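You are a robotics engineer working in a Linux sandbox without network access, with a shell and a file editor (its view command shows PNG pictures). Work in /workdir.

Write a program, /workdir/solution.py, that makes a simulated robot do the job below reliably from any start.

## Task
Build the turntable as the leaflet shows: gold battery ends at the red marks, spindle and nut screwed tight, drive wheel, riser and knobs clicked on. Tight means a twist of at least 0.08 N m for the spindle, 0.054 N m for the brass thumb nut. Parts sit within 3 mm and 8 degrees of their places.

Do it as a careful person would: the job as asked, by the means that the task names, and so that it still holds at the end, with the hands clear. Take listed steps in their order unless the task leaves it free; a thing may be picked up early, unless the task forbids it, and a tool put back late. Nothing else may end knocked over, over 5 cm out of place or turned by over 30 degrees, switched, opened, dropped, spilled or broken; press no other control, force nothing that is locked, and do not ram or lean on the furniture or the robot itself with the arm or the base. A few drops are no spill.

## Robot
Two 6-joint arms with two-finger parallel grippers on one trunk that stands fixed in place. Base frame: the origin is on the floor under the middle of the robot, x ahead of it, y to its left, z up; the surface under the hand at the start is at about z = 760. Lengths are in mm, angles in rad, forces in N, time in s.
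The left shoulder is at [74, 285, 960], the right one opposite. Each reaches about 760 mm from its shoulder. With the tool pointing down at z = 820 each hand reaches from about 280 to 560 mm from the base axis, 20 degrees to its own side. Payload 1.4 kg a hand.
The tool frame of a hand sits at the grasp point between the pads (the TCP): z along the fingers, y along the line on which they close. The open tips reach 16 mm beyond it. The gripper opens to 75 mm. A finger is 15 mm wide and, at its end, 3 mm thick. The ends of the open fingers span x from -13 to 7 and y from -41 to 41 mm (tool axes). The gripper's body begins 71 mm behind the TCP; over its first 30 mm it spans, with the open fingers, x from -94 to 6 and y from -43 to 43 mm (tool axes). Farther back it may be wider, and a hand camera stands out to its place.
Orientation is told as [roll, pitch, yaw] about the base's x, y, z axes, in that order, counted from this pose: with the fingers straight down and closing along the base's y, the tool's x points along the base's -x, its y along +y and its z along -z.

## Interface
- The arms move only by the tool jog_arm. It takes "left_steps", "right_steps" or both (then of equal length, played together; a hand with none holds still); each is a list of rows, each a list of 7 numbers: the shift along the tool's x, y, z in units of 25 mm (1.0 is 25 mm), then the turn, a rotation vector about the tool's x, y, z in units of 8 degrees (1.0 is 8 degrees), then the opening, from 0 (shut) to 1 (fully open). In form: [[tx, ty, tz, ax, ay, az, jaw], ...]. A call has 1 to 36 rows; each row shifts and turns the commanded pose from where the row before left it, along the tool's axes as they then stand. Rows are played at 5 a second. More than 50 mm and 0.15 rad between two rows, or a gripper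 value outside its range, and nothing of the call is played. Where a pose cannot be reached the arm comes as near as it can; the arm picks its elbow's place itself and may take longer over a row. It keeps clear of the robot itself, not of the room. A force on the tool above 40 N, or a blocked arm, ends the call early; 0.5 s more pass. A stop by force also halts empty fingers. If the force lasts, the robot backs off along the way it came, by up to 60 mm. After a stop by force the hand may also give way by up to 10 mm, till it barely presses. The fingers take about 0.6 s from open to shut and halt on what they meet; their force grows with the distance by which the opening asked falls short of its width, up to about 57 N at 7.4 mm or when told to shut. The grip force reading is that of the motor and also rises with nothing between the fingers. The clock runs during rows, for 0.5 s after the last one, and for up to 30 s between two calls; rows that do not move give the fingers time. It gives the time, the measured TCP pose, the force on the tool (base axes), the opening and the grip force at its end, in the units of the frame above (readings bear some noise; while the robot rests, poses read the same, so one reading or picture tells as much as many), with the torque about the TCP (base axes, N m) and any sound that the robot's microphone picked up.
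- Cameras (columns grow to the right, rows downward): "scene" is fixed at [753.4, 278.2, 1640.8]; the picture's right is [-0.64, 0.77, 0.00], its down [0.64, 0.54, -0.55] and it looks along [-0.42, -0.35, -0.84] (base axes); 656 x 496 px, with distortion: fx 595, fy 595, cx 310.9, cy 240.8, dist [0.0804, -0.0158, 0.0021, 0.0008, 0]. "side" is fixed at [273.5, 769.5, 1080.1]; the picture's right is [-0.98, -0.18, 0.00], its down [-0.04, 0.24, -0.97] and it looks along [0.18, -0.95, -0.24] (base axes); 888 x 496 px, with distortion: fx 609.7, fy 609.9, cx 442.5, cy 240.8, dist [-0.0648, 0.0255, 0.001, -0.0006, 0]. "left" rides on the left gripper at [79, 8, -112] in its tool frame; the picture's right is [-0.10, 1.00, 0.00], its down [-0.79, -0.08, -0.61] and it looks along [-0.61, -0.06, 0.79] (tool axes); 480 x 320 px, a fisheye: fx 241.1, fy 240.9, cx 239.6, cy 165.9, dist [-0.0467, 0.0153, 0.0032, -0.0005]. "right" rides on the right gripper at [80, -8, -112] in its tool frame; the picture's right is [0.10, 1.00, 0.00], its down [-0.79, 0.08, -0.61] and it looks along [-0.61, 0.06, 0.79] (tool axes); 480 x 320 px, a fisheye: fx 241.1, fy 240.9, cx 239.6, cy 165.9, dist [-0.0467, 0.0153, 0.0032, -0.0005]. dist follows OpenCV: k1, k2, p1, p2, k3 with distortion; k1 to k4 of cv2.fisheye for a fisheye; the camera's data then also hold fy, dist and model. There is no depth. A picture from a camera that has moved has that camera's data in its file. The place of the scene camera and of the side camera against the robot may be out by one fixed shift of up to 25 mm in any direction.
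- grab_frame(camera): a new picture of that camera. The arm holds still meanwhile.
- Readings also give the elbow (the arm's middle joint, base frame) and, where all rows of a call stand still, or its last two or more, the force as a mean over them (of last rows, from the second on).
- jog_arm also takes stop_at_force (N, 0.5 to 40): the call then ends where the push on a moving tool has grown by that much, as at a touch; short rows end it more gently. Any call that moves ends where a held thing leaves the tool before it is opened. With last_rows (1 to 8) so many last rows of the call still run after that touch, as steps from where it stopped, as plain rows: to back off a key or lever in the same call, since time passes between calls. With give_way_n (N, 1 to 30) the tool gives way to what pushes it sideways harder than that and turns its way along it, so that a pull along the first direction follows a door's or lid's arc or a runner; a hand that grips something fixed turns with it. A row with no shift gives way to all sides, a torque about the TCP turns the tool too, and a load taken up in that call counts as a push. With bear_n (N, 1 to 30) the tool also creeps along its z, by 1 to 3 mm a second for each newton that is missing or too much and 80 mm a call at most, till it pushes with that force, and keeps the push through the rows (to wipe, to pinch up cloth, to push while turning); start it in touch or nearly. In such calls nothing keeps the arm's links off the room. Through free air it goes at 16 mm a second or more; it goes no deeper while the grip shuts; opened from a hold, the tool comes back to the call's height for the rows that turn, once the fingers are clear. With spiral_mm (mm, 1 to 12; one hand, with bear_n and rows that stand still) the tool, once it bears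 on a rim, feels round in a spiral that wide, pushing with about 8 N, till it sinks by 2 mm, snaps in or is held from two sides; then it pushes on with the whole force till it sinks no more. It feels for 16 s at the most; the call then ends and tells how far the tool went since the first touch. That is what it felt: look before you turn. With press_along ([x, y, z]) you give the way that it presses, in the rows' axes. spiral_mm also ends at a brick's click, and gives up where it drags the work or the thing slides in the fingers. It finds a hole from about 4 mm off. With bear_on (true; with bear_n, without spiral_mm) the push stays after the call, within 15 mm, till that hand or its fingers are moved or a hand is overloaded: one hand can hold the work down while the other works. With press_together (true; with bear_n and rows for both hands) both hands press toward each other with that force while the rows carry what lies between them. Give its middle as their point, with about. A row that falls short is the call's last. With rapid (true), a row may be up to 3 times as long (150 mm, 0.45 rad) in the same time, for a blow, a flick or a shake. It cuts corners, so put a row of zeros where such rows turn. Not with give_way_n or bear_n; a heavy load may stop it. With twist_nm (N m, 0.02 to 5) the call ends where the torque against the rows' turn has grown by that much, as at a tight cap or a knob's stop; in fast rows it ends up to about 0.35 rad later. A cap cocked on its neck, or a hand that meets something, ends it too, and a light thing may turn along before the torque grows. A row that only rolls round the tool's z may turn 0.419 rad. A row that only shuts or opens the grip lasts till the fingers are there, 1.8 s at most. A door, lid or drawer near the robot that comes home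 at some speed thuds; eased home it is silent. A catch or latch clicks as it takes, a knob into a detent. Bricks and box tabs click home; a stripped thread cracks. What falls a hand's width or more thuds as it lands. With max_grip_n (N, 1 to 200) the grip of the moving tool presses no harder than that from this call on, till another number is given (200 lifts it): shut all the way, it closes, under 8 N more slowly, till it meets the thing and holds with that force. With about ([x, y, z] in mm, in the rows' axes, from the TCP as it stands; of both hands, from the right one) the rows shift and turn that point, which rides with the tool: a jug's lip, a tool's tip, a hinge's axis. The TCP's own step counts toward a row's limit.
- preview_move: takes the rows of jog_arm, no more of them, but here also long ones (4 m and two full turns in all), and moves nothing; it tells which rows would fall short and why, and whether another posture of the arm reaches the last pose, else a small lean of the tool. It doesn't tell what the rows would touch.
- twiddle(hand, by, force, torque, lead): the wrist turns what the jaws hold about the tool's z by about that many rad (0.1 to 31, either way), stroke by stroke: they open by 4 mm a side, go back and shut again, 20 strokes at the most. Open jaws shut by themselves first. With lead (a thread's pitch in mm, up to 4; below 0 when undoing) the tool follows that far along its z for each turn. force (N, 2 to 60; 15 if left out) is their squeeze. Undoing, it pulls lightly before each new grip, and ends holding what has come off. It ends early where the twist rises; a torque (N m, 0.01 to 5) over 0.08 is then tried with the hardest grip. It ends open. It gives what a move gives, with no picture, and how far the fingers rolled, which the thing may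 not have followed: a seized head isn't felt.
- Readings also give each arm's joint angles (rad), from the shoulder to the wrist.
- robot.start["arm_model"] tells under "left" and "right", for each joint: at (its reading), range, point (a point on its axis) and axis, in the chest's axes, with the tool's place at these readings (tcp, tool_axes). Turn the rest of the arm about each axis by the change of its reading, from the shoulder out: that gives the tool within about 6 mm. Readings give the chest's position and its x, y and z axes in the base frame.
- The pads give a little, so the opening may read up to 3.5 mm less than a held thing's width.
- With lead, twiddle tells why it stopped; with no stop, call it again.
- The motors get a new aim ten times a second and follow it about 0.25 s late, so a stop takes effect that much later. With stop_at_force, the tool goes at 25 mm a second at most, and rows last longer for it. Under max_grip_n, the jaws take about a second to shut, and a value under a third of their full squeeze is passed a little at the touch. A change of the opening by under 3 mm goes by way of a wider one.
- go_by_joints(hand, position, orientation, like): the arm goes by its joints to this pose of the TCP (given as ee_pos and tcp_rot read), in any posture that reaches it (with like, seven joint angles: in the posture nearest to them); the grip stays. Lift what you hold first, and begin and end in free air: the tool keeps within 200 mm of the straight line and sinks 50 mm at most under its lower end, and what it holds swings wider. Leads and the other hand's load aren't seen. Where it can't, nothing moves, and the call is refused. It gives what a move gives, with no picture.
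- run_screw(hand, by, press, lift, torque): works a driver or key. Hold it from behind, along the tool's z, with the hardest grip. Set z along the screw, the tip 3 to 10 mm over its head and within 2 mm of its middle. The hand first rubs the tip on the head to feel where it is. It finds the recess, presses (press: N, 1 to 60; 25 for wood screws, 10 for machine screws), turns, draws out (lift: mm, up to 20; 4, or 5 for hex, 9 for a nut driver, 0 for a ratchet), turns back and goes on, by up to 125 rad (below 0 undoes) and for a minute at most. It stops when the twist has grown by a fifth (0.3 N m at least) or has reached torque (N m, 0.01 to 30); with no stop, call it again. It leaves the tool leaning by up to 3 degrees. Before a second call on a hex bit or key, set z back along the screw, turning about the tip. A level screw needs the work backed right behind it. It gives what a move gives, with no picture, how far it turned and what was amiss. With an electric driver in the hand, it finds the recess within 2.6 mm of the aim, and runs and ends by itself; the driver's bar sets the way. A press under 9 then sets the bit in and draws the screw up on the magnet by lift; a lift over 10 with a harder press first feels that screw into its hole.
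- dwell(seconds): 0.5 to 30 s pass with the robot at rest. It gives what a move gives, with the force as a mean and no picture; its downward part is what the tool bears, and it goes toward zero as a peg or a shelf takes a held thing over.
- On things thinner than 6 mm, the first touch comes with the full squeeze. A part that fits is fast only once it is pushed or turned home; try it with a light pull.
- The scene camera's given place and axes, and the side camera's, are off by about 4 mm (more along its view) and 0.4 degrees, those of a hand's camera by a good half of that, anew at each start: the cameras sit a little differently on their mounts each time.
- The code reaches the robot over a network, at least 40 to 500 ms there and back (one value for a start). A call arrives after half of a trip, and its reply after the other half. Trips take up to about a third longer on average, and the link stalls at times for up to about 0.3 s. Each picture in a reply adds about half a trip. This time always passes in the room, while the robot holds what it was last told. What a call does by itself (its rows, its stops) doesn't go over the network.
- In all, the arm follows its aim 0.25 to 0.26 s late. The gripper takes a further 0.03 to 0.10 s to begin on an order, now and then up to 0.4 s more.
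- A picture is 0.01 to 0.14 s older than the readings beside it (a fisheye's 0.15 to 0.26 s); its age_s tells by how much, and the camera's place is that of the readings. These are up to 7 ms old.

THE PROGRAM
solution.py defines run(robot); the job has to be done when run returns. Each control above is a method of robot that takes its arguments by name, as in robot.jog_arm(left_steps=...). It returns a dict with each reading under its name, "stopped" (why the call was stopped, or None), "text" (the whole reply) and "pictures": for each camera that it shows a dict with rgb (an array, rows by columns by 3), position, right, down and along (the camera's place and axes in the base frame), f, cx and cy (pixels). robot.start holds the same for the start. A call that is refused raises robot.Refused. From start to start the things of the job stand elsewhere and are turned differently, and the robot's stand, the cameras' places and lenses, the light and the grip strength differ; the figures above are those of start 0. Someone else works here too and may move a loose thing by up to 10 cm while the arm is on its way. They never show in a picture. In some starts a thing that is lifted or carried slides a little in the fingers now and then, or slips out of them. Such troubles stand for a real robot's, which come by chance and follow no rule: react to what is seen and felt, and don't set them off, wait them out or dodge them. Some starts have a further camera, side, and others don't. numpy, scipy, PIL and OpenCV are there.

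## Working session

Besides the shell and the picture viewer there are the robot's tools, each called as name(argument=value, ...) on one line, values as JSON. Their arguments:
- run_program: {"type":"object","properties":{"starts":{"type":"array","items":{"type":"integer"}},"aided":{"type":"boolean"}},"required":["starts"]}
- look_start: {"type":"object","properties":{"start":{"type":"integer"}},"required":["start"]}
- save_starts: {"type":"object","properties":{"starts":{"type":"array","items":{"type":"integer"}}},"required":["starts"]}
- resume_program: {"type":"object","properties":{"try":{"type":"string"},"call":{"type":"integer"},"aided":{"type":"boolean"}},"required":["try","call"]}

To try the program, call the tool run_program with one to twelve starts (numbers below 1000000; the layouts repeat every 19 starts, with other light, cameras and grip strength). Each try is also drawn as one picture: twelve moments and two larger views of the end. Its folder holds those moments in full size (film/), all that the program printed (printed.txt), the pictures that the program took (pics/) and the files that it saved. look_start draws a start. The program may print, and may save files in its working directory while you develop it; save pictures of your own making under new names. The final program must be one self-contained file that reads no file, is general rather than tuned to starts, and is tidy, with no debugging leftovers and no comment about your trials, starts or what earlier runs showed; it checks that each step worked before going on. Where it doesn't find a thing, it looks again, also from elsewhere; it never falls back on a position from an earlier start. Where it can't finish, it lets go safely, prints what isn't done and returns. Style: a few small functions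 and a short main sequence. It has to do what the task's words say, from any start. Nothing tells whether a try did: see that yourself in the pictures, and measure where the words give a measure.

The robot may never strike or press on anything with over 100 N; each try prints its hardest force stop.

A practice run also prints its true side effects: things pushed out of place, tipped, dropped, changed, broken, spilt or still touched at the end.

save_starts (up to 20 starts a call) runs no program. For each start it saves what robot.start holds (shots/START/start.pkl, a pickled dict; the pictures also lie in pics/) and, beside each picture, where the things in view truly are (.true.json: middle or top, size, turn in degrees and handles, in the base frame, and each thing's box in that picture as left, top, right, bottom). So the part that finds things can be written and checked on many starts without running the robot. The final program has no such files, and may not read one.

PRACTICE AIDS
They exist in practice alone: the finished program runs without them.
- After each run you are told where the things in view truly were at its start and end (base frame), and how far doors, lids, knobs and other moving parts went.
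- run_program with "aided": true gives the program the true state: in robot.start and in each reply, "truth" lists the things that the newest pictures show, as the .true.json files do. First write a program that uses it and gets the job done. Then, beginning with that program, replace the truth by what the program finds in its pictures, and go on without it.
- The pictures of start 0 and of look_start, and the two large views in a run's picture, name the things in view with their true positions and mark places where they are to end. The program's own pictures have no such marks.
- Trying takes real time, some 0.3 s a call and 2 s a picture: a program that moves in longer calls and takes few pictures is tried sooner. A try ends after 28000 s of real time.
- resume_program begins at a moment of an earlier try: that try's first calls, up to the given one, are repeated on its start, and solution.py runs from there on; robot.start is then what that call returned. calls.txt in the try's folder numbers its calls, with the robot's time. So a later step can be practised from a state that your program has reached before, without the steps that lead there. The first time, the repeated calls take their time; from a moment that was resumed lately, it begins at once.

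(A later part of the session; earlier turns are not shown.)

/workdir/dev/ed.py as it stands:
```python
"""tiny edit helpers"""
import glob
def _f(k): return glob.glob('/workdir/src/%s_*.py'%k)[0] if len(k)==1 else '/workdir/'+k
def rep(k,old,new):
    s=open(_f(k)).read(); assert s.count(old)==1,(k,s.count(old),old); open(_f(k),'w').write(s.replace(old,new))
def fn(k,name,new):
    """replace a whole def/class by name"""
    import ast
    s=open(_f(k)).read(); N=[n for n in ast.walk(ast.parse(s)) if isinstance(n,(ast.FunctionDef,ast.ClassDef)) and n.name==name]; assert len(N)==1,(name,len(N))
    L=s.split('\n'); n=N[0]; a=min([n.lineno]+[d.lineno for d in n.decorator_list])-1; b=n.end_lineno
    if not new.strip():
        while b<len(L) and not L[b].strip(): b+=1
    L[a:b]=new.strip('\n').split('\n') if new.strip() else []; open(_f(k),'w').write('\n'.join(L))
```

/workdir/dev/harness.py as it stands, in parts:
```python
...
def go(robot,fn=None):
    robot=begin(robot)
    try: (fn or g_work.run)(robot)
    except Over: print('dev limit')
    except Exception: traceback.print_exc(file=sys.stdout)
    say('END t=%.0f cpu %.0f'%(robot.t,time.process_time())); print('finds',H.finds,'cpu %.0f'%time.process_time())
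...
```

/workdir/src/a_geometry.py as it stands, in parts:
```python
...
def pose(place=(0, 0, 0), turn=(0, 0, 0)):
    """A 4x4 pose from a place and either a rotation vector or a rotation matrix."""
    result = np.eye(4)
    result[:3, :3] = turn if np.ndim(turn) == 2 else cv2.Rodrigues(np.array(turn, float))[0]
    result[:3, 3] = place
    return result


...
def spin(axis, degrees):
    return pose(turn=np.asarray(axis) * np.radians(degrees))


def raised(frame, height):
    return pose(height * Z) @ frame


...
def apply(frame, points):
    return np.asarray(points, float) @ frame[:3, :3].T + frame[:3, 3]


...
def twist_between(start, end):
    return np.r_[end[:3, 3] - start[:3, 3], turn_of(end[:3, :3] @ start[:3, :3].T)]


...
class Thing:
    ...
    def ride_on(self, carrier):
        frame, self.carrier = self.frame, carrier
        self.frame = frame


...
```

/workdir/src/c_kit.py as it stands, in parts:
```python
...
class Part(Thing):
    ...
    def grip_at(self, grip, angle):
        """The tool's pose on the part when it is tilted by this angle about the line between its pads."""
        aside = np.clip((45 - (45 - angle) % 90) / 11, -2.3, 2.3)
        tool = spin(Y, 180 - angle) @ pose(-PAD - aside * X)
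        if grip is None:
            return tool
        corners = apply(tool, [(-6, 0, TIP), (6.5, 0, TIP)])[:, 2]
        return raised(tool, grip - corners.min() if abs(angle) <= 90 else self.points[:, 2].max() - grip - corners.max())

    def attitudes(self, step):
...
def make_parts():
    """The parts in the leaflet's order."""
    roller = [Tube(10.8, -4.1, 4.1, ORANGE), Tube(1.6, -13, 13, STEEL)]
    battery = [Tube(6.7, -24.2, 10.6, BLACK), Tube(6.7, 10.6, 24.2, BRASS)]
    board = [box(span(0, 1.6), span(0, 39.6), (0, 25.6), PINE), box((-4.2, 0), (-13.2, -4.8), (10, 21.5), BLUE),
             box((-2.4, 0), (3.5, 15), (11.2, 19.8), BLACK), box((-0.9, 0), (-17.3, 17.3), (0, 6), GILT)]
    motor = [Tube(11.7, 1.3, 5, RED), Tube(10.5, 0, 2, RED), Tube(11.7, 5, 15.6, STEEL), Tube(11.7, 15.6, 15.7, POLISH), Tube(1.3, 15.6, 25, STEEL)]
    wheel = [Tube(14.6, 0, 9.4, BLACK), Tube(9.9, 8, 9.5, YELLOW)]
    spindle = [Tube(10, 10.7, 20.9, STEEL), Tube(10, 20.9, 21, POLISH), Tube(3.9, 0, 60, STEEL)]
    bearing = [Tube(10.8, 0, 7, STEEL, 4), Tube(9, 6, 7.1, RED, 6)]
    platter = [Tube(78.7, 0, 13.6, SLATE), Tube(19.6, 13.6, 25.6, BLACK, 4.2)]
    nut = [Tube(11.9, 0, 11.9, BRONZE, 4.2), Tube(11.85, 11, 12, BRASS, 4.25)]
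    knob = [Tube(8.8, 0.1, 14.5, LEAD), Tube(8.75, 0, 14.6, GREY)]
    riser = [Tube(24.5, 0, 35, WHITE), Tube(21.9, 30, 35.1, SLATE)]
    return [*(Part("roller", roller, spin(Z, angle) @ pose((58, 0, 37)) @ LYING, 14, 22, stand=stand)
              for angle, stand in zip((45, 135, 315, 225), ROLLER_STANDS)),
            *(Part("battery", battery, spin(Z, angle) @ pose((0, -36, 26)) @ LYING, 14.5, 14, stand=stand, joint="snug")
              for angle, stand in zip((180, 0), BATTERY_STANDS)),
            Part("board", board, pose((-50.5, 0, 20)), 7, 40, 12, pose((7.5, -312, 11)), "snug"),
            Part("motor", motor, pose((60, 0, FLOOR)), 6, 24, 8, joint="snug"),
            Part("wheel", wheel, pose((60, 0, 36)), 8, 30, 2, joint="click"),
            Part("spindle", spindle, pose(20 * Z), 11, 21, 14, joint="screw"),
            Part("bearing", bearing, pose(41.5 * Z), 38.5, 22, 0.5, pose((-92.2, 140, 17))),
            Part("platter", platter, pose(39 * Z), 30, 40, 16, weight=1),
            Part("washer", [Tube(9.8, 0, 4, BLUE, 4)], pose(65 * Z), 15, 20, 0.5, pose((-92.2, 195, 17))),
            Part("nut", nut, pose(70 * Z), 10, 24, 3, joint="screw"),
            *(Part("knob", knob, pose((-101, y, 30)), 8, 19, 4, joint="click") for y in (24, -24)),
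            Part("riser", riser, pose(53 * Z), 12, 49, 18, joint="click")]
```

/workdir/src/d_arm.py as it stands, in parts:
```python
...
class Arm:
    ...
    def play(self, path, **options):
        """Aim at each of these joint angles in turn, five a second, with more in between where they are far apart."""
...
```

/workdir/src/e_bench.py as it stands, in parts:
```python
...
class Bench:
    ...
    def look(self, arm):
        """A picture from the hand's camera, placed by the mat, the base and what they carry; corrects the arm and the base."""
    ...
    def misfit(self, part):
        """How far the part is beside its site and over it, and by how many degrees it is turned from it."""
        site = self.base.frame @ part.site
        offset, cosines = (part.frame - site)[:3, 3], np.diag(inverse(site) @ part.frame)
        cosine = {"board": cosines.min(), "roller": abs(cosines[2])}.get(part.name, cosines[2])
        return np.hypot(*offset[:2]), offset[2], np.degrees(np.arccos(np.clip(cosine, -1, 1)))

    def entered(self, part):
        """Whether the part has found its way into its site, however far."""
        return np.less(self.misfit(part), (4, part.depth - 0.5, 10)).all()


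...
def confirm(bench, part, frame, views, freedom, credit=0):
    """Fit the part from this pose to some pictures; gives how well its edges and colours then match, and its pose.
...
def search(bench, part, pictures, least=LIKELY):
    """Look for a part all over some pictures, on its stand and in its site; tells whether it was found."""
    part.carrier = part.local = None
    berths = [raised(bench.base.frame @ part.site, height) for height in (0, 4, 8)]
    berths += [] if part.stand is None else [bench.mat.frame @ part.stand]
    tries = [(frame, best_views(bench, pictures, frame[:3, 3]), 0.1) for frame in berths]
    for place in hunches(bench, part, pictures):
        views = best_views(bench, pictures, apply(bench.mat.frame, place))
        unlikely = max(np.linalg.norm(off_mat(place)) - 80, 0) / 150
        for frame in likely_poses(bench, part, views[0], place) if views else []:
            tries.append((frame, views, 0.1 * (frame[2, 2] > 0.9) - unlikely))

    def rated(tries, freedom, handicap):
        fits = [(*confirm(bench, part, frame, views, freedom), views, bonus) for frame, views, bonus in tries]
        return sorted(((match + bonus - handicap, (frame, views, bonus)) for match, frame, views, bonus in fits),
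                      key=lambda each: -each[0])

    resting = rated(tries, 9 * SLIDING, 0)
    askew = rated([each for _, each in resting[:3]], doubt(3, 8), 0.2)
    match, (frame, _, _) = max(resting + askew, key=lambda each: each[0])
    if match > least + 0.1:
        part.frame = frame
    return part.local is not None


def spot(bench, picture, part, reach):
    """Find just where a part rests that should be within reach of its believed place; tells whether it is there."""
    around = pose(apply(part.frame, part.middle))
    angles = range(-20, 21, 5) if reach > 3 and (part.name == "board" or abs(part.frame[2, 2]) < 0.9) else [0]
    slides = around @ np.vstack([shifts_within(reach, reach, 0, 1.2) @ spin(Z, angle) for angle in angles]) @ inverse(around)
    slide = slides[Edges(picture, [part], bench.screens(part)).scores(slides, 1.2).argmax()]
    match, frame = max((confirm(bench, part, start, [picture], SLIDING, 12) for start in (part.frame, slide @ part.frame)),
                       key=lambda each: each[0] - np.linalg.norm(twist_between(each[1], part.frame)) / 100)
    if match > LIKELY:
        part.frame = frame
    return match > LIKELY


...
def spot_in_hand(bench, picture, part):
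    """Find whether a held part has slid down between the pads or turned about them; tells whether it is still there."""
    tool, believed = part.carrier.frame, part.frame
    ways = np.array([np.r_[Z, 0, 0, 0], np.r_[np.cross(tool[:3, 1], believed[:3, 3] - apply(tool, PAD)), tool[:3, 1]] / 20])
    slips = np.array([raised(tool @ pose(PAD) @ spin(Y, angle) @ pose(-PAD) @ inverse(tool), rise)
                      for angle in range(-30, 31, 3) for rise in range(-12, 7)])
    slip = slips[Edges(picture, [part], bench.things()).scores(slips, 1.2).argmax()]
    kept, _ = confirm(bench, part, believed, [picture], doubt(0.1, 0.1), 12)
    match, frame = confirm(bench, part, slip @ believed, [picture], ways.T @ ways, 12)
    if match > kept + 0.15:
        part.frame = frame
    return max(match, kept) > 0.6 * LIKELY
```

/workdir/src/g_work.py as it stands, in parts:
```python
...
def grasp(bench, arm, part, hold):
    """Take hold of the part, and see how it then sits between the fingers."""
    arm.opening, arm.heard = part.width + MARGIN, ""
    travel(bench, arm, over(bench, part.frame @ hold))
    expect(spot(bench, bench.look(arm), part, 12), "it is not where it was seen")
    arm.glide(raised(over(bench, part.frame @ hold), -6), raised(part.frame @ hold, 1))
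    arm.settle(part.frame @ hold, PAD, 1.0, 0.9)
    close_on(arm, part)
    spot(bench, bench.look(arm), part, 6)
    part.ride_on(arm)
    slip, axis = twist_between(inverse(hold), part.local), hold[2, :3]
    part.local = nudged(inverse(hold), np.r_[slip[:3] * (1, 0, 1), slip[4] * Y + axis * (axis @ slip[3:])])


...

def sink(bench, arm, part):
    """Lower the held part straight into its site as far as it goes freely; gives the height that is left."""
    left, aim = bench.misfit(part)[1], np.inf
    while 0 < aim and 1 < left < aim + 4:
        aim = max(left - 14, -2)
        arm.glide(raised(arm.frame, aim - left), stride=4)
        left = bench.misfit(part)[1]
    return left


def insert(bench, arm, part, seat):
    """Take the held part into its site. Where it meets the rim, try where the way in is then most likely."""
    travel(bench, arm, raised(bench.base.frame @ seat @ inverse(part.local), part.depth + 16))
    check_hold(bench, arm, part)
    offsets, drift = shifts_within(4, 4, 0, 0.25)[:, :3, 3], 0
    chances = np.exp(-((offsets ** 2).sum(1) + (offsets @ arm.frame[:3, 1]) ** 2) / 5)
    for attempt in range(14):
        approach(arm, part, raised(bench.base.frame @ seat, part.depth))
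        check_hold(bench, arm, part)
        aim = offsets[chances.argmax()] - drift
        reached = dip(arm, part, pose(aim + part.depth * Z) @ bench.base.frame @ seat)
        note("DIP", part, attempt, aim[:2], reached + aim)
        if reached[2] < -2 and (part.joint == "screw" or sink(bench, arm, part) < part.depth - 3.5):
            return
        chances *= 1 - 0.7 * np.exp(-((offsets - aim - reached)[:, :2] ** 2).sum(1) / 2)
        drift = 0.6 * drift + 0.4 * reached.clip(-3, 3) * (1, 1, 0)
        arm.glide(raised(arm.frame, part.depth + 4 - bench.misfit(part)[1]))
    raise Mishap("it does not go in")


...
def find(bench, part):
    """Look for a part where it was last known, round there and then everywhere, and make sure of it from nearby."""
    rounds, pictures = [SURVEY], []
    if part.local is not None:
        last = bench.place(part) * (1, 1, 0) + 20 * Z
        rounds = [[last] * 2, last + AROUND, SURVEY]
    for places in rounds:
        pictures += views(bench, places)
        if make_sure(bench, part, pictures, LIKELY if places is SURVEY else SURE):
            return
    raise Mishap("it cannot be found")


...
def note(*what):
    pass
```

```bash
cd /workdir; cat solution.py
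```

```text
import sys; sys.path.insert(0,'/workdir/dev')
from harness import *
def run(robot):
    run_,n,i=('018_start54',321,6) if os.getcwd().endswith('54') else ('018_start38',313,8)
    robot,B=resume(robot,run_,n); a=B.arms[1]; p=B.parts[i]; H.out=sys.stdout; quiet=open('notes.txt','w'); rng=np.random.default_rng(1)
    for k in range(12):
        H.out=quiet
        approach(a,p,raised(B.base.frame@p.site,p.depth)); check_hold(B,a,p)
        mouth=raised(B.base.frame@p.site,p.depth); aim=np.r_[rng.normal(0,1,2),0]; F=(4,7)[k%2]
        r=dip(a,p,pose(aim)@mouth)+aim; out=[r]; foot=p.local[:3,3]
        rest=a.joints.copy(); J=a.levers(foot)
        for lat in(.5,1,1.5,2,2.5,3):
            if out[-1][2]<-2.5 or np.hypot(*out[-1][:2])>5: break
            th=np.arange(1,9)*np.pi/4; f=np.c_[lat*np.cos(th),lat*np.sin(th),-F+0*th]
            try: a.play(rest+f@J/STIFFNESS)
            except Mishap as m: print(m)
            out.append((p.frame-mouth)[:3,3])
        fz=a.reply['right_wrist_force'][2]
        H.out=sys.stdout; say(F,*out,fz); H.out=quiet
        a.play([a.joints])
        a.glide(raised(a.frame,p.depth+4-B.misfit(p)[1]))
```

```bash
cd /workdir/runs && for d in 016_* 018_* 012_*; do echo $d $(stat -c '%w' $d/log.pkl | cut -c12-19) $(stat -c '%y' $d/log.pkl | cut -c12-19) $(tail -1 $d/notes.txt 2>/dev/null); done; df -h /workdir | tail -1; du -sh /workdir/runs; grep -h 'PROBE\|STROKE\|swing' 018_start38/notes.txt | cut -c1-150
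```

```text
016_start1 04:13:27 04:14:21 #31 peer -110 -130 [('l', (3, 4)), ('r', (-10, 120))] 0.38 57.90
016_start12 04:12:48 04:13:37 #31 peer -110 -130 [('l', (-4, 2)), ('r', (-10, -30))] 0.34 49.90
016_start13 04:12:47 04:13:35 #31 peer -110 -130 [('l', (0, -2)), ('r', (-10, -30))] 0.42 48.10
016_start14 04:13:57 04:14:36 #31 peer -110 -130 [('l', (2, -2)), ('r', (-10, -60))] 0.36 44.80
016_start16 04:13:27 04:14:11 #31 peer -110 -130 [('l', (4, -1)), ('r', (-10, -60))] 0.34 45.10
016_start17 04:12:47 04:13:41 #31 peer -110 -130 [('l', (-1, 2)), ('r', (-10, -45))] 0.36 52.50
016_start3 04:13:29 04:14:18 #31 peer -110 -130 [('l', (2, 3)), ('r', (-10, -45))] 0.36 56.90
016_start5 04:13:57 04:14:40 #31 peer -110 -130 [('l', (2, -7)), ('r', (-10, -75))] 0.33 48.70
016_start7 04:12:46 04:13:35 #31 peer -110 -130 [('l', (2, -1)), ('r', (-10, -44))] 0.44 45.70
016_start8 04:13:27 04:14:16 #32 peer -110 -130 [('l', (2, -1)), ('r', (-10, -60))] 0.29 53.80
018_start38 05:31:23 06:02:49 #968 END t=1480 cpu 114
018_start45 05:31:22 06:08:49 #1060 END t=1919 cpu 290
018_start54 05:31:22 05:44:17 #534 END t=660 cpu 85
012_start0 03:03:15 03:34:54 #886 TRUTH [0.4,0.3,1.5] 146.00 0 [813.0, 848.0]
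012_start12 03:03:14 03:45:43 #975 TRUTH [0.3,0.2,1.5] -62.00 0 [813.0, 848.0]
012_start2 03:03:14 03:32:03 #842 TRUTH [-0.1,-0.2,1.5] 79.00 0 [813.0, 848.0]
/dev/vda        252G  3.1G   79G   4% /
1.3G	/workdir/runs
#501 swing 100 -100 7.58
#502 PROBE 7.58 [0.1,2.9,1.4,1.4,-0.4,-0.5] 20.50 22.60 0.05
#503 STROKE -99.78 [0.1,-0.4,-0.5] [0.2,1.9,0.5,0.1,-0.,-0.9]
#512 PROBE 7.24 [-0.3,1.6,2.7,-0.9,0.6,-0.5] 20.50 22.30 0.01
#513 STROKE -99.74 [-1.,1.6,-0.9] [0.1,1.6,1.1,-0.2,-0.4,-0.8]
#519 PROBE 6.54 [-0.,1.5,2.3,-0.5,0.6,-0.9] 18.10 20.60 0.06
#520 STROKE -99.84 [-1.5,2.6,-2.9] [-0.1,2.1,-0.2,1.,-0.2,-0.5]
#528 PROBE 5.85 [-0.1,2.4,1.3,-0.1,0.3,-0.8] 20.50 22.00 0.04
#529 STROKE -99.64 [0.4,-0.5,-0.1] [0.1,2.1,0.3,0.3,0.5,-0.8]
#535 PROBE 5.16 [-0.1,1.9,2.1,-0.5,0.6,-0.9] 20.50 22.10 0.05
#536 STROKE -99.64 [-0.2,0.5,-1.3] [0.2,1.7,0.7,0.1,-0.2,-1.]
#542 PROBE 4.46 [-0.2,2.4,1.,0.5,0.8,-0.8] 18.10 20.90 0.01
#543 STROKE -99.91 [-0.8,0.5,-2.2] [0.1,2.1,-0.1,0.7,-0.1,-0.6]
#549 PROBE 3.77 [-0.3,1.6,1.9,-0.2,0.7,-0.8] 20.50 21.80 0.07
#550 STROKE -100.12 [-1.1,1.4,-4.] [0.1,1.8,-0.,0.8,-0.4,-0.4]
#556 PROBE 3.08 [-0.2,1.8,2.2,-0.7,0.4,-0.8] 20.50 22.00 0.04
#557 STROKE -99.76 [-1.2,1.2,-0.8] [0.1,2.9,-1.3,1.6,-0.3,-0.7]
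#562 PROBE 2.38 [0.1,1.7,2.5,-0.8,0.3,-0.7] 18.10 21.80 0.02
#563 STROKE -100.00 [0.7,-1.3,-0.1] [0.3,2.4,-0.2,0.6,0.1,-0.7]
#570 PROBE 1.69 [-0.2,2.4,1.4,0.2,1.,-0.5] 20.50 22.10 0.01
#571 STROKE -99.64 [0.1,0.5,-0.1] [0.2,2.9,-1.2,1.6,-0.2,-1.]
#579 PROBE 0.99 [0.2,2.,2.4,-0.8,1.3,-0.7] 18.10 21.80 0.03
#580 STROKE -99.71 [-0.9,3.3,1.] [-0.,2.1,0.6,0.3,-0.5,-0.7]
#586 PROBE 0.30 [-0.2,2.,2.,-0.4,0.5,-0.5] 20.50 22.30 0.06
#588 STROKE 37.95 [0.2,2.3,-0.4] [-0.1,0.,-0.,0.,0.,0.]
#596 PROBE 0.08 [-0.1,1.5,1.9,-0.3,0.5,-2.6] 18.90 23.70 0.35
#596 STROKE 93.70 [1.1,0.3,-3.9] [-0.1,1.5,1.9,-0.3,0.5,-2.6]
#602 PROBE 0.06 [-0.3,2.5,0.9,0.1,0.4,-3.2] 18.90 25.90 0.52
#741 swing 90 -80 7.40
#742 PROBE 7.40 [0.2,3.2,1.6,1.,-0.7,-0.2] 21.60 20.80 0.02
#743 STROKE -79.76 [-0.,-0.1,-0.1] [0.2,2.5,-0.4,1.,-0.9,-0.8]
#749 PROBE 7.12 [-0.1,0.9,3.4,-1.1,-0.2,-0.9] 21.60 22.10 0.02
#750 STROKE -80.26 [-1.,-0.4,-4.3] [0.4,1.3,0.9,0.,-1.,-0.5]
#757 PROBE 6.53 [-0.1,2.,2.,-0.1,-0.6,-0.5] 21.60 21.00 0.09
#758 STROKE -80.24 [-0.2,0.4,-1.1] [0.,1.7,0.8,-0.1,-0.4,-0.2]
#763 PROBE 5.94 [-0.,1.6,2.6,-0.6,-0.7,-1.] 21.60 21.90 0.03
#764 STROKE -80.14 [-0.6,-2.2,-0.9] [0.3,2.4,-0.5,1.2,-0.4,-0.5]
#770 PROBE 5.35 [0.1,2.4,1.3,0.4,-0.4,-0.6] 22.40 22.50 0.04
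#771 STROKE -80.13 [0.5,0.8,-0.9] [0.1,1.5,1.3,-0.3,-0.9,-0.4]
#777 PROBE 4.76 [-0.,0.9,2.4,-0.3,-0.2,-1.] 23.20 22.10 -0.01
#778 STROKE -80.28 [0.5,1.4,-7.3] [0.1,1.4,0.,0.8,-1.,-0.2]
#785 PROBE 4.17 [-0.2,2.4,1.,0.7,-0.2,-0.5] 23.00 21.10 0.07
#786 STROKE -79.96 [0.3,0.3,-1.9] [0.1,1.6,0.9,0.,-0.8,-0.6]
#794 PROBE 3.58 [0.1,1.1,2.1,0.1,-0.2,-0.4] 21.90 22.20 0.03
#795 STROKE -80.29 [0.7,2.,-7.] [0.1,1.6,-0.3,1.,-1.2,-0.2]
#802 PROBE 2.99 [-0.1,0.7,3.3,-0.9,0.2,-0.6] 21.90 22.00 0.01
#803 STROKE -79.95 [1.2,0.9,-5.8] [0.1,1.,1.2,0.2,-1.1,-0.5]
#812 PROBE 2.40 [-0.3,1.4,2.5,-0.3,-0.,-0.4] 22.70 21.90 0.05
#813 STROKE -80.01 [1.5,1.1,-3.6] [-0.1,1.1,1.4,-0.1,-0.6,-0.3]
#820 PROBE 1.81 [-0.1,2.1,2.3,-0.5,-0.2,-0.7] 23.00 21.80 0.04
#821 STROKE -79.97 [0.5,1.,2.1] [0.1,3.1,-1.1,1.3,-0.9,-0.5]
#832 PROBE 1.22 [-0.,2.4,2.1,-0.4,-0.3,-0.7] 23.00 21.70 0.03
#833 STROKE -79.63 [0.6,0.7,3.5] [0.2,2.7,-0.1,0.6,-1.1,-0.9]
#838 PROBE 0.63 [-0.1,2.7,0.5,1.,-0.8,-0.8] 21.60 20.90 0.03
#839 STROKE -79.79 [-1.1,-1.8,-1.1] [0.3,1.9,0.4,0.5,-0.4,-0.9]
#848 PROBE 0.04 [-0.,2.8,0.7,0.9,-0.7,-1.3] 22.10 21.00 0.09
#850 STROKE 40.21 [3.7,-0.4,-0.6] [-0.1,-0.,0.,-0.,0.,0.]
#855 PROBE -0.13 [-0.1,2.1,1.9,-0.2,-0.6,-2.1] 21.90 22.60 0.30
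#855 STROKE 83.23 [1.2,-0.,0.3] [-0.1,2.1,1.9,-0.2,-0.6,-2.1]
#864 PROBE -0.16 [0.3,2.4,2.4,-1.,-0.6,-2.1] 21.90 24.90 0.29
```

```bash
cd /workdir/dev && cp -r ../src /tmp/src_ctx6 && cat > /tmp/e1.py <<'EOF'
import sys; sys.path.insert(0,'/workdir/dev')
from ed import *
# 3 grip_at
rep('c','''        return raised(tool, grip - corners.min() if abs(angle) <= 90 else self.points[:, 2].max() - grip - corners.max())
''','''        held = self.points[abs(np.hypot(*self.points.T[:2]) - self.width / 2) < 1, 2]
        waist = (held.min() + held.max()) / 2
        return raised(tool, np.interp(abs(angle), (60, 90, 120), (grip - corners.min(), waist, 2 * waist - grip - corners.max())))
''')
rep('c','pose(20 * Z), 11, 21, 14, joint="screw")','pose(20 * Z), 11, 21, 13, joint="screw")')
rep('c','pose((-50.5, 0, 20))','pose((-50, 0, 20))')
# 4 spot
rep('e','''    match, frame = max((confirm(bench, part, start, [picture], SLIDING, 12) for start in (part.frame, slide @ part.frame)),
                       key=lambda each: each[0] - np.linalg.norm(twist_between(each[1], part.frame)) / 100)
''','''    kept, slid = (confirm(bench, part, start, [picture], SLIDING, 12) for start in (part.frame, slide @ part.frame))
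    match, frame = slid if slid[0] > kept[0] + 0.08 else kept
''')
rep('e','if match > kept + 0.15:','if match > kept + 0.22:')
rep('g','''    spot(bench, bench.look(arm), part, 6)
    part.ride_on(arm)
''','''    picture, across = bench.look(arm), arm.frame[:3, 1]
    part.frame = pose(across * (across @ (arm.frame - part.frame @ hold)[:3, 3])) @ part.frame
    spot(bench, picture, part, 2.5)
    part.ride_on(arm)
''')
# 5 search
rep('e','''    """Look for a part all over some pictures, on its stand and in its site; tells whether it was found."""
    part.carrier = part.local = None
''','''    """Look for a part all over some pictures, favouring the place of an earlier find; tells whether it was found."""
    earlier, part.carrier, part.local = part.frame, None, None
''')
rep('e','''    def rated(tries, freedom, handicap):
''','''    if earlier is not None:
        tries = [(frame, views, bonus - 0.3 * (np.linalg.norm(apply(frame - earlier, part.middle)) > 25))
                 for frame, views, bonus in tries]

    def rated(tries, freedom, handicap):
''')
rep('g','''        rounds = [[last] * 2, last + AROUND, SURVEY]
''','''        rounds, part.carrier, part.local = [[last] * 2, last + AROUND, SURVEY], None, None
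''')
# 1 rub
rep('g','''def sink(bench, arm, part):''','''def rub(arm, part, mouth):
    """Push the held part down and round, harder with each circle, till it drops into the mouth or slides off."""
    rest, levers = arm.joints, arm.levers(part.local[:3, 3])
    circle = np.array([apply(spin(Z, angle), X) for angle in range(45, 361, 45)])
    for force in (0.7, 1.5, 2.2, 2.8):
        arm.play(rest + (force * circle + (arm.burden - 5) * Z) @ levers / STIFFNESS)
        reached = (part.frame - mouth)[:3, 3]
        note("  rub", reached)
        if reached[2] < -2.5 or np.hypot(*reached[:2]) > 4:
            break
    return reached


def sink(bench, arm, part):''')
rep('g','''        reached = dip(arm, part, pose(aim + part.depth * Z) @ bench.base.frame @ seat)
        note("DIP", part, attempt, aim[:2], reached + aim)
        if reached[2] < -2 and (part.joint == "screw" or sink(bench, arm, part) < part.depth - 3.5):
            return
''','''        mouth = pose(aim + part.depth * Z) @ bench.base.frame @ seat
        reached = dip(arm, part, mouth)
        note("DIP", part, attempt, aim[:2], reached + aim)
        if goes_in(bench, arm, part):
            return
        rub(arm, part, mouth)
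        if goes_in(bench, arm, part):
            return
''')
rep('g','''def insert(bench, arm, part, seat):''','''def goes_in(bench, arm, part):
    """Whether the held part is past the mouth of its site and, unless a thread holds it up, sinks on from there."""
    below = bench.entered(part) and bench.misfit(part)[1] < part.depth - 1.8
    return below and (part.joint == "screw" or sink(bench, arm, part) < part.depth - 3.5 and bench.entered(part))


def insert(bench, arm, part, seat):''')
EOF
python /tmp/e1.py && grep -h 'DIP\|PRESSED' ../runs/018_*/notes.txt | cut -c1-100
```

```text
#49 DIP roller 0 [0.,0.] [-0.6,0.1,-1.6]
#67 DIP roller 1 [1.2,0.5] [0.3,-0.5,-4.5]
#70 PRESSED [1.1,0.5,0.5]
#94 DIP roller 0 [0.,0.] [-1.5,-0.9,-4.]
#98 PRESSED [0.3,-0.4,0.2]
#124 DIP roller 0 [0.,0.] [-2.2,-1.5,-7.7]
#127 PRESSED [0.8,0.,0.4]
#152 DIP roller 0 [0.,0.] [-0.2,-0.3,-3.7]
#155 PRESSED [0.8,-1.,0.4]
#201 DIP battery 0 [0.,0.] [-1.,-0.2,-6.1]
#204 PRESSED [1.5,-0.4,0.3]
#231 DIP battery 0 [0.,0.] [-0.9,0.7,-2.7]
#234 PRESSED [0.8,0.1,0.2]
#254 DIP board 0 [0.,0.] [0.7,0.3,0.1]
#258 DIP board 1 [-1.3,-0.1] [0.1,-0.2,-3.]
#262 PRESSED [1.,0.6,0.2]
#286 DIP motor 0 [0.,0.] [0.1,0.9,-3.4]
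#290 PRESSED [1.9,0.9,0.8]
#321 DIP wheel 0 [0.,0.] [0.5,0.7,-0.6]
#330 DIP wheel 1 [-1.,-0.8] [-0.4,-1.3,-0.2]
#341 DIP wheel 2 [-1.4,0.1] [-1.2,-0.,-0.8]
#350 DIP wheel 3 [1.,-0.2] [0.8,-0.8,-0.9]
#358 DIP wheel 4 [1.6,1.3] [2.2,2.4,0.]
#370 DIP wheel 5 [1.5,0.2] [1.2,1.5,0.5]
#376 DIP wheel 6 [-2.1,-1.6] [-1.8,-1.9,-0.2]
#384 DIP wheel 7 [-0.9,0.7] [-0.9,2.4,-0.7]
#392 DIP wheel 8 [1.9,-0.8] [3.6,-0.7,-0.1]
#396 DIP wheel 9 [1.,-0.6] [0.6,1.3,-1.]
#408 DIP wheel 10 [-2.6,-1.3] [-2.,-1.5,0.8]
#418 DIP wheel 11 [1.6,-0.6] [0.2,0.9,-1.8]
#429 DIP wheel 12 [2.3,-1.] [2.8,2.4,0.1]
#443 DIP wheel 13 [2.,-2.] [3.4,-3.9,0.3]
#474 DIP wheel 0 [0.,0.] [0.6,1.1,-2.7]
#477 PRESSED [2.,-0.,0.5]
#499 DIP spindle 0 [0.,0.] [0.6,-0.4,-3.2]
#634 DIP bearing 0 [0.,0.] [0.,-1.4,-1.3]
#645 DIP bearing 1 [-0.3,1.1] [-0.5,-0.1,-2.4]
#650 PRESSED [0.6,-0.,0.4]
#675 DIP platter 0 [0.,0.] [-0.8,-0.,-2.]
#680 PRESSED [0.6,0.2,0.2]
#708 DIP washer 0 [0.,0.] [0.2,1.2,-3.7]
#712 PRESSED [1.3,1.,0.8]
#739 DIP nut 0 [0.,0.] [1.2,1.1,-2.4]
#893 DIP knob 0 [0.,0.] [-0.2,-0.1,-3.4]
#896 PRESSED [2.4,-0.8,0.8]
#923 DIP knob 0 [0.,0.] [-0.2,0.3,-0.9]
#931 DIP knob 1 [0.8,-0.9] [1.6,-1.4,-2.1]
#934 PRESSED [1.7,-0.2,0.4]
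#955 DIP riser 0 [0.,0.] [0.2,0.8,-3.5]
#959 PRESSED [1.6,1.1,0.3]
#57 DIP roller 0 [0.,0.] [-0.3,-0.2,-4.9]
#60 PRESSED [0.6,-0.7,0.3]
#78 DIP roller 0 [0.,0.] [-1.4,-1.1,-5.7]
#81 PRESSED [0.8,-0.6,0.5]
#111 DIP roller 0 [0.,0.] [1.3,-0.9,0.2]
#122 DIP roller 1 [-0.8,0.6] [-0.4,0.2,-0.4]
#137 DIP roller 2 [-1.2,1.6] [-1.4,1.8,-0.2]
#147 DIP roller 3 [0.6,0.9] [-1.7,0.1,-5.1]
#151 PRESSED [1.5,0.,0.4]
#177 DIP roller 0 [0.,0.] [-1.3,1.2,-4.1]
#181 PRESSED [1.1,-0.6,0.2]
#221 DIP battery 0 [0.,0.] [-1.,0.6,-4.4]
#224 PRESSED [0.6,-0.3,0.1]
#250 DIP battery 0 [0.,0.] [-0.5,2.5,-4.5]
#253 PRESSED [1.5,-1.,0.3]
#281 DIP board 0 [0.,0.] [-0.1,0.2,-4.4]
#284 PRESSED [1.,-0.2,0.5]
#314 DIP motor 0 [0.,0.] [0.4,-0.,-5.4]
#316 PRESSED [1.3,0.6,0.3]
#342 DIP wheel 0 [0.,0.] [-0.9,0.4,-4.3]
#345 PRESSED [0.7,0.3,0.3]
#601 DIP spindle 0 [0.,0.] [0.3,0.2,-3.1]
#726 DIP bearing 0 [0.,0.] [-0.2,0.3,-3.9]
#731 PRESSED [0.4,-0.2,0.5]
#765 DIP platter 0 [0.,0.] [-0.6,-0.3,-6.3]
#769 PRESSED [0.9,0.3,0.2]
#792 DIP washer 0 [0.,0.] [-0.9,1.2,-4.2]
#796 PRESSED [1.6,10.3,14.6]
#799 PRESSED [1.3,3.8,15.3]
#802 PRESSED [0.6,4.1,15.6]
#830 DIP washer 0 [0.,0.] [-0.6,-0.7,-1.2]
#836 DIP washer 1 [1.,0.5] [0.1,-0.2,-1.]
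#845 DIP washer 2 [-0.5,1.4] [-0.2,2.2,-1.5]
#856 DIP washer 3 [1.7,-0.3] [1.8,0.7,-5.1]
#859 PRESSED [1.7,-0.2,0.5]
#880 DIP nut 0 [0.,0.] [0.2,0.1,-3.1]
#999 DIP knob 0 [0.,0.] [0.2,-0.7,-3.]
#1002 PRESSED [1.3,-2.2,7.4]
#1025 DIP knob 0 [0.,0.] [-0.3,-0.1,-5.9]
#1028 PRESSED [0.6,-0.7,0.1]
#1048 DIP riser 0 [0.,0.] [-0.5,-0.6,-5.]
#1052 PRESSED [0.6,-0.1,0.2]
#54 DIP roller 0 [0.,0.] [0.9,0.,-1.7]
#66 DIP roller 1 [-1.1,-0.3] [0.1,-0.2,-2.7]
#69 PRESSED [1.2,-1.4,0.7]
#99 DIP roller 0 [0.,0.] [-1.2,1.5,-0.1]
#111 DIP roller 1 [0.7,-0.9] [1.5,-0.5,-0.2]
#122 DIP roller 2 [-0.2,-0.7] [-0.7,-1.1,-2.6]
#126 PRESSED [0.5,-1.1,0.5]
#154 DIP roller 0 [0.,0.] [-0.,-0.3,-1.8]
#169 DIP roller 1 [-0.7,1.1] [-3.7,1.9,0.8]
#181 DIP roller 2 [0.4,0.7] [-0.,1.1,0.4]
#199 DIP roller 3 [2.1,-1.3] [1.7,-0.4,-1.3]
#207 DIP roller 4 [-0.8,-0.] [-0.4,-0.2,-3.2]
#210 PRESSED [1.1,-0.6,0.3]
#234 DIP roller 0 [0.,0.] [0.8,-0.3,-3.3]
#237 PRESSED [0.7,-0.7,0.6]
#273 DIP battery 0 [0.,0.] [-0.6,-0.3,-5.8]
#276 PRESSED [0.8,0.1,0.2]
#298 DIP battery 0 [0.,0.] [0.,0.2,-3.9]
#302 PRESSED [1.3,1.3,0.1]
#329 DIP board 0 [0.,0.] [1.,0.9,-1.]
#337 DIP board 1 [-0.9,-0.6] [-1.4,1.1,0.8]
#347 DIP board 2 [-0.3,-1.4] [1.8,-0.2,-0.4]
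#357 DIP board 3 [-1.3,-1.5] [-1.3,-2.9,1.]
#364 DIP board 4 [-0.8,-0.6] [-0.4,-0.,0.8]
#375 DIP board 5 [-0.2,-1.3] [-1.9,-1.6,1.2]
#386 DIP board 6 [0.9,-1.] [5.2,1.9,0.4]
#403 DIP board 7 [-0.5,-2.2] [0.4,-1.2,1.3]
#414 DIP board 8 [-2.7,-1.1] [-0.6,-0.4,0.4]
#429 DIP board 9 [-3.6,-0.9] [-2.6,-0.3,0.2]
#440 DIP board 10 [-1.3,0.7] [0.6,0.5,-0.2]
#451 DIP board 11 [1.3,-0.5] [0.6,-1.2,-0.2]
#457 DIP board 12 [2.1,0.3] [1.8,1.2,0.6]
#465 DIP board 13 [-0.8,1.4] [-0.4,1.7,0.5]
```

```bash
cd /workdir && cat > solution.py <<'EOF'
import sys; sys.path.insert(0,'/workdir/dev')
from harness import *
def run(robot): go(robot)
EOF
cp solution.py dev/sol_dev.py; cd dev; cat t54.py; (time python lb.py 3.5 | tail -16) > /tmp/lb.out 2>&1 & (time python t54.py) > /tmp/t54.out 2>&1; wait; cat /tmp/lb.out /tmp/t54.out | cut -c1-220
```

```text
from harness import *
from multiprocessing import Pool
def one(s):
    B,P,T=sv(s); M=truemat(T); out=[]; t0=time.time()
    for least in(SURE,LIKELY):
      for p in sorted([p for p in B.parts if p.local is None],key=lambda p:-p.width):
        if not search(B,p,P,least):
            if least==LIKELY: out.append(p.name+' NONE %.2f'%max(c[0] for c in H.conf))
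            continue
        tr=[np.array(t['centre'])-M[:3,3] for t in T if NAMES[t['name']]==p.name][0]
        c=[c[0] for c in H.conf if np.allclose(c[1],p.frame,atol=1e-3)][0]; o=max([c[0] for c in H.conf if np.linalg.norm((c[1]-p.frame)[:2,3])>p.size+8]+[0])
        out.append('%s %.0f o%.0f e%.0f%s'%(p.name[:3],100*c,100*o,np.linalg.norm(B.place(p)-tr),'' if p.frame[2,2]>.9999 else ' T%.0f'%np.degrees(np.arccos(p.frame[2,2]))))
    return '%s %.0fs %s'%(s[-2:],time.time()-t0,'; '.join(out))
with Pool(2) as P: print('\n'.join(P.map(one,sys.argv[1:] or '1 3 5 7 8 12 13 14 16 17 017_start19 017_start26 017_start35'.split(),1)))
017_start19 66 fail 0 res [0.46 0.57 0.34 0.06 0.08 0.11] max 1.5 inn [0.79 0.88 0.54] share 0.90 0.82 base [0.19 0.13 0.04]
017_start26 67 fail 0 res [0.54 0.5  0.38 0.1  0.09 0.1 ] max 2.6 inn [0.77 0.67 0.59] share 0.89 0.78 base [0.12 0.14 0.06]
017_start35 17 fail 0 res [0.31 0.47 0.21 0.08 0.06 0.12] max 1.1 inn [0.68 0.99 0.7 ] share 0.91 0.80 base [0.08 0.27 0.11]
016_start1 14 fail 0 res [0.94 0.61 0.21 0.11 0.16 0.08] max 1.9 inn [3.51 1.97 0.39] share 0.92 0.83 base [0.16 0.24 0.16]
016_start3 14 fail 0 res [0.66 0.55 0.41 0.2  0.15 0.06] max 1.9 inn [3.87 1.57 1.09] share 0.90 0.79 base [0.21 0.16 0.13]
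016_start5 14 fail 0 res [0.55 0.56 0.38 0.07 0.1  0.09] max 1.7 inn [4.23 2.62 1.84] share 0.89 0.80 base [0.16 0.19 0.07]
016_start7 14 fail 0 res [0.61 0.91 0.43 0.15 0.2  0.17] max 1.9 inn [4.42 1.68 0.81] share 0.91 0.79 base [0.3  0.18 0.22]
016_start8 14 fail 0 res [0.56 0.63 0.36 0.09 0.15 0.09] max 1.5 inn [3.13 2.22 0.92] share 0.88 0.72 base [0.08 0.09 0.03]
016_start12 14 fail 0 res [0.76 0.52 0.44 0.08 0.11 0.08] max 1.7 inn [1.82 0.68 0.89] share 0.91 0.84 base [0.19 0.25 0.11]
016_start13 14 fail 0 res [0.86 0.43 0.38 0.08 0.16 0.11] max 1.8 inn [3.13 4.7  0.47] share 0.87 0.75 base [0.22 0.22 0.09]
016_start14 14 fail 0 res [0.64 1.29 0.52 0.23 0.12 0.21] max 3.0 inn [3.31 4.47 2.94] share 0.89 0.60 base [0.14 0.22 0.04]
016_start16 14 fail 0 res [0.5  0.7  0.33 0.19 0.16 0.15] max 2.0 inn [1.44 2.4  0.64] share 0.87 0.58 base [0.2  0.12 0.05]
016_start17 14 fail 0 res [0.51 0.65 0.38 0.12 0.12 0.03] max 1.5 inn [3.22 1.08 0.87] share 0.87 0.69 base [0.28 0.13 0.2 ]
ALL [0.58 0.63 0.37 0.11 0.12 0.11]

real	1m31.802s
user	1m25.989s
sys	0m0.921s
1 36s ris 135 o50 e1; pla 132 o3 e1; whe 125 o44 e0; mot 109 o68 e1; nut 114 o45 e1; spi 104 o64 e0; kno 128 o134 e121; kno 123 o73 e0
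3 32s ris 131 o60 e1; pla 129 o0 e0; whe 121 o47 e0; mot 134 o66 e4 T13; nut 128 o1 e1; spi 98 o72 e0; kno 137 o131 e1; kno 129 o78 e47
5 29s ris 140 o62 e1 T13; pla 129 o0 e0; whe 120 o54 e0; mot 115 o68 e1; nut 135 o0 e1; spi 99 o52 e1; kno 139 o125 e1; kno 124 o78 e182
7 36s ris 134 o40 e1; pla 135 o0 e0; whe 125 o55 e0; mot 118 o52 e1; nut 123 o0 e0; kno 140 o129 e153; kno 129 o71 e0; spi 87 o50 e1 T99
8 24s ris 147 o56 e1 T13; pla 113 o0 e1; whe 123 o36 e0; mot 108 o76 e1; nut 119 o0 e0; spi 100 o55 e0; kno 138 o128 e62; kno 127 o93 e0
12 23s ris 143 o46 e1; pla 126 o0 e0; whe 122 o65 e0; mot 106 o60 e1; nut 136 o4 e0; kno 131 o117 e111; kno 114 o79 e1; spi 82 o57 e1
13 14s ris 137 o52 e1; pla 135 o0 e0; whe 129 o59 e0; mot 119 o61 e0 T6; nut 138 o0 e0; spi 90 o58 e1; kno 133 o129 e0; kno 128 o78 e169
14 14s ris 135 o43 e1; pla 137 o0 e0; whe 126 o65 e0; mot 104 o54 e1; nut 133 o5 e1; spi 97 o54 e0; kno 140 o141 e0; kno 136 o72 e150
16 14s ris 145 o47 e1 T13; pla 138 o0 e0; whe 118 o46 e0; mot 110 o62 e2; nut 141 o14 e0; spi 97 o63 e1; kno 140 o126 e1; kno 110 o83 e138 T90
17 14s ris 136 o71 e1 T14; pla 127 o0 e0; whe 130 o61 e0; mot 102 o55 e1; nut 129 o3 e1; spi 104 o61 e1; kno 130 o124 e113; kno 124 o74 e0
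19 14s ris 137 o69 e1; pla 124 o2 e0; whe 125 o47 e1; mot 103 o68 e1; nut 133 o0 e0; spi 90 o65 e0; kno 138 o131 e144; kno 130 o76 e0
26 18s ris 124 o81 e1; pla 127 o6 e0; whe 118 o53 e0; mot 120 o60 e1; nut 137 o38 e1; kno 132 o122 e153; kno 118 o86 e0; spi 76 o63 e1 T99
35 15s ris 145 o43 e1 T13; pla 133 o6 e0; whe 117 o55 e1; mot 100 o47 e1; nut 139 o9 e0; spi 96 o59 e0; kno 133 o113 e1; kno 113 o75 e138 T90

real	2m27.352s
user	3m23.514s
sys	0m0.651s
```

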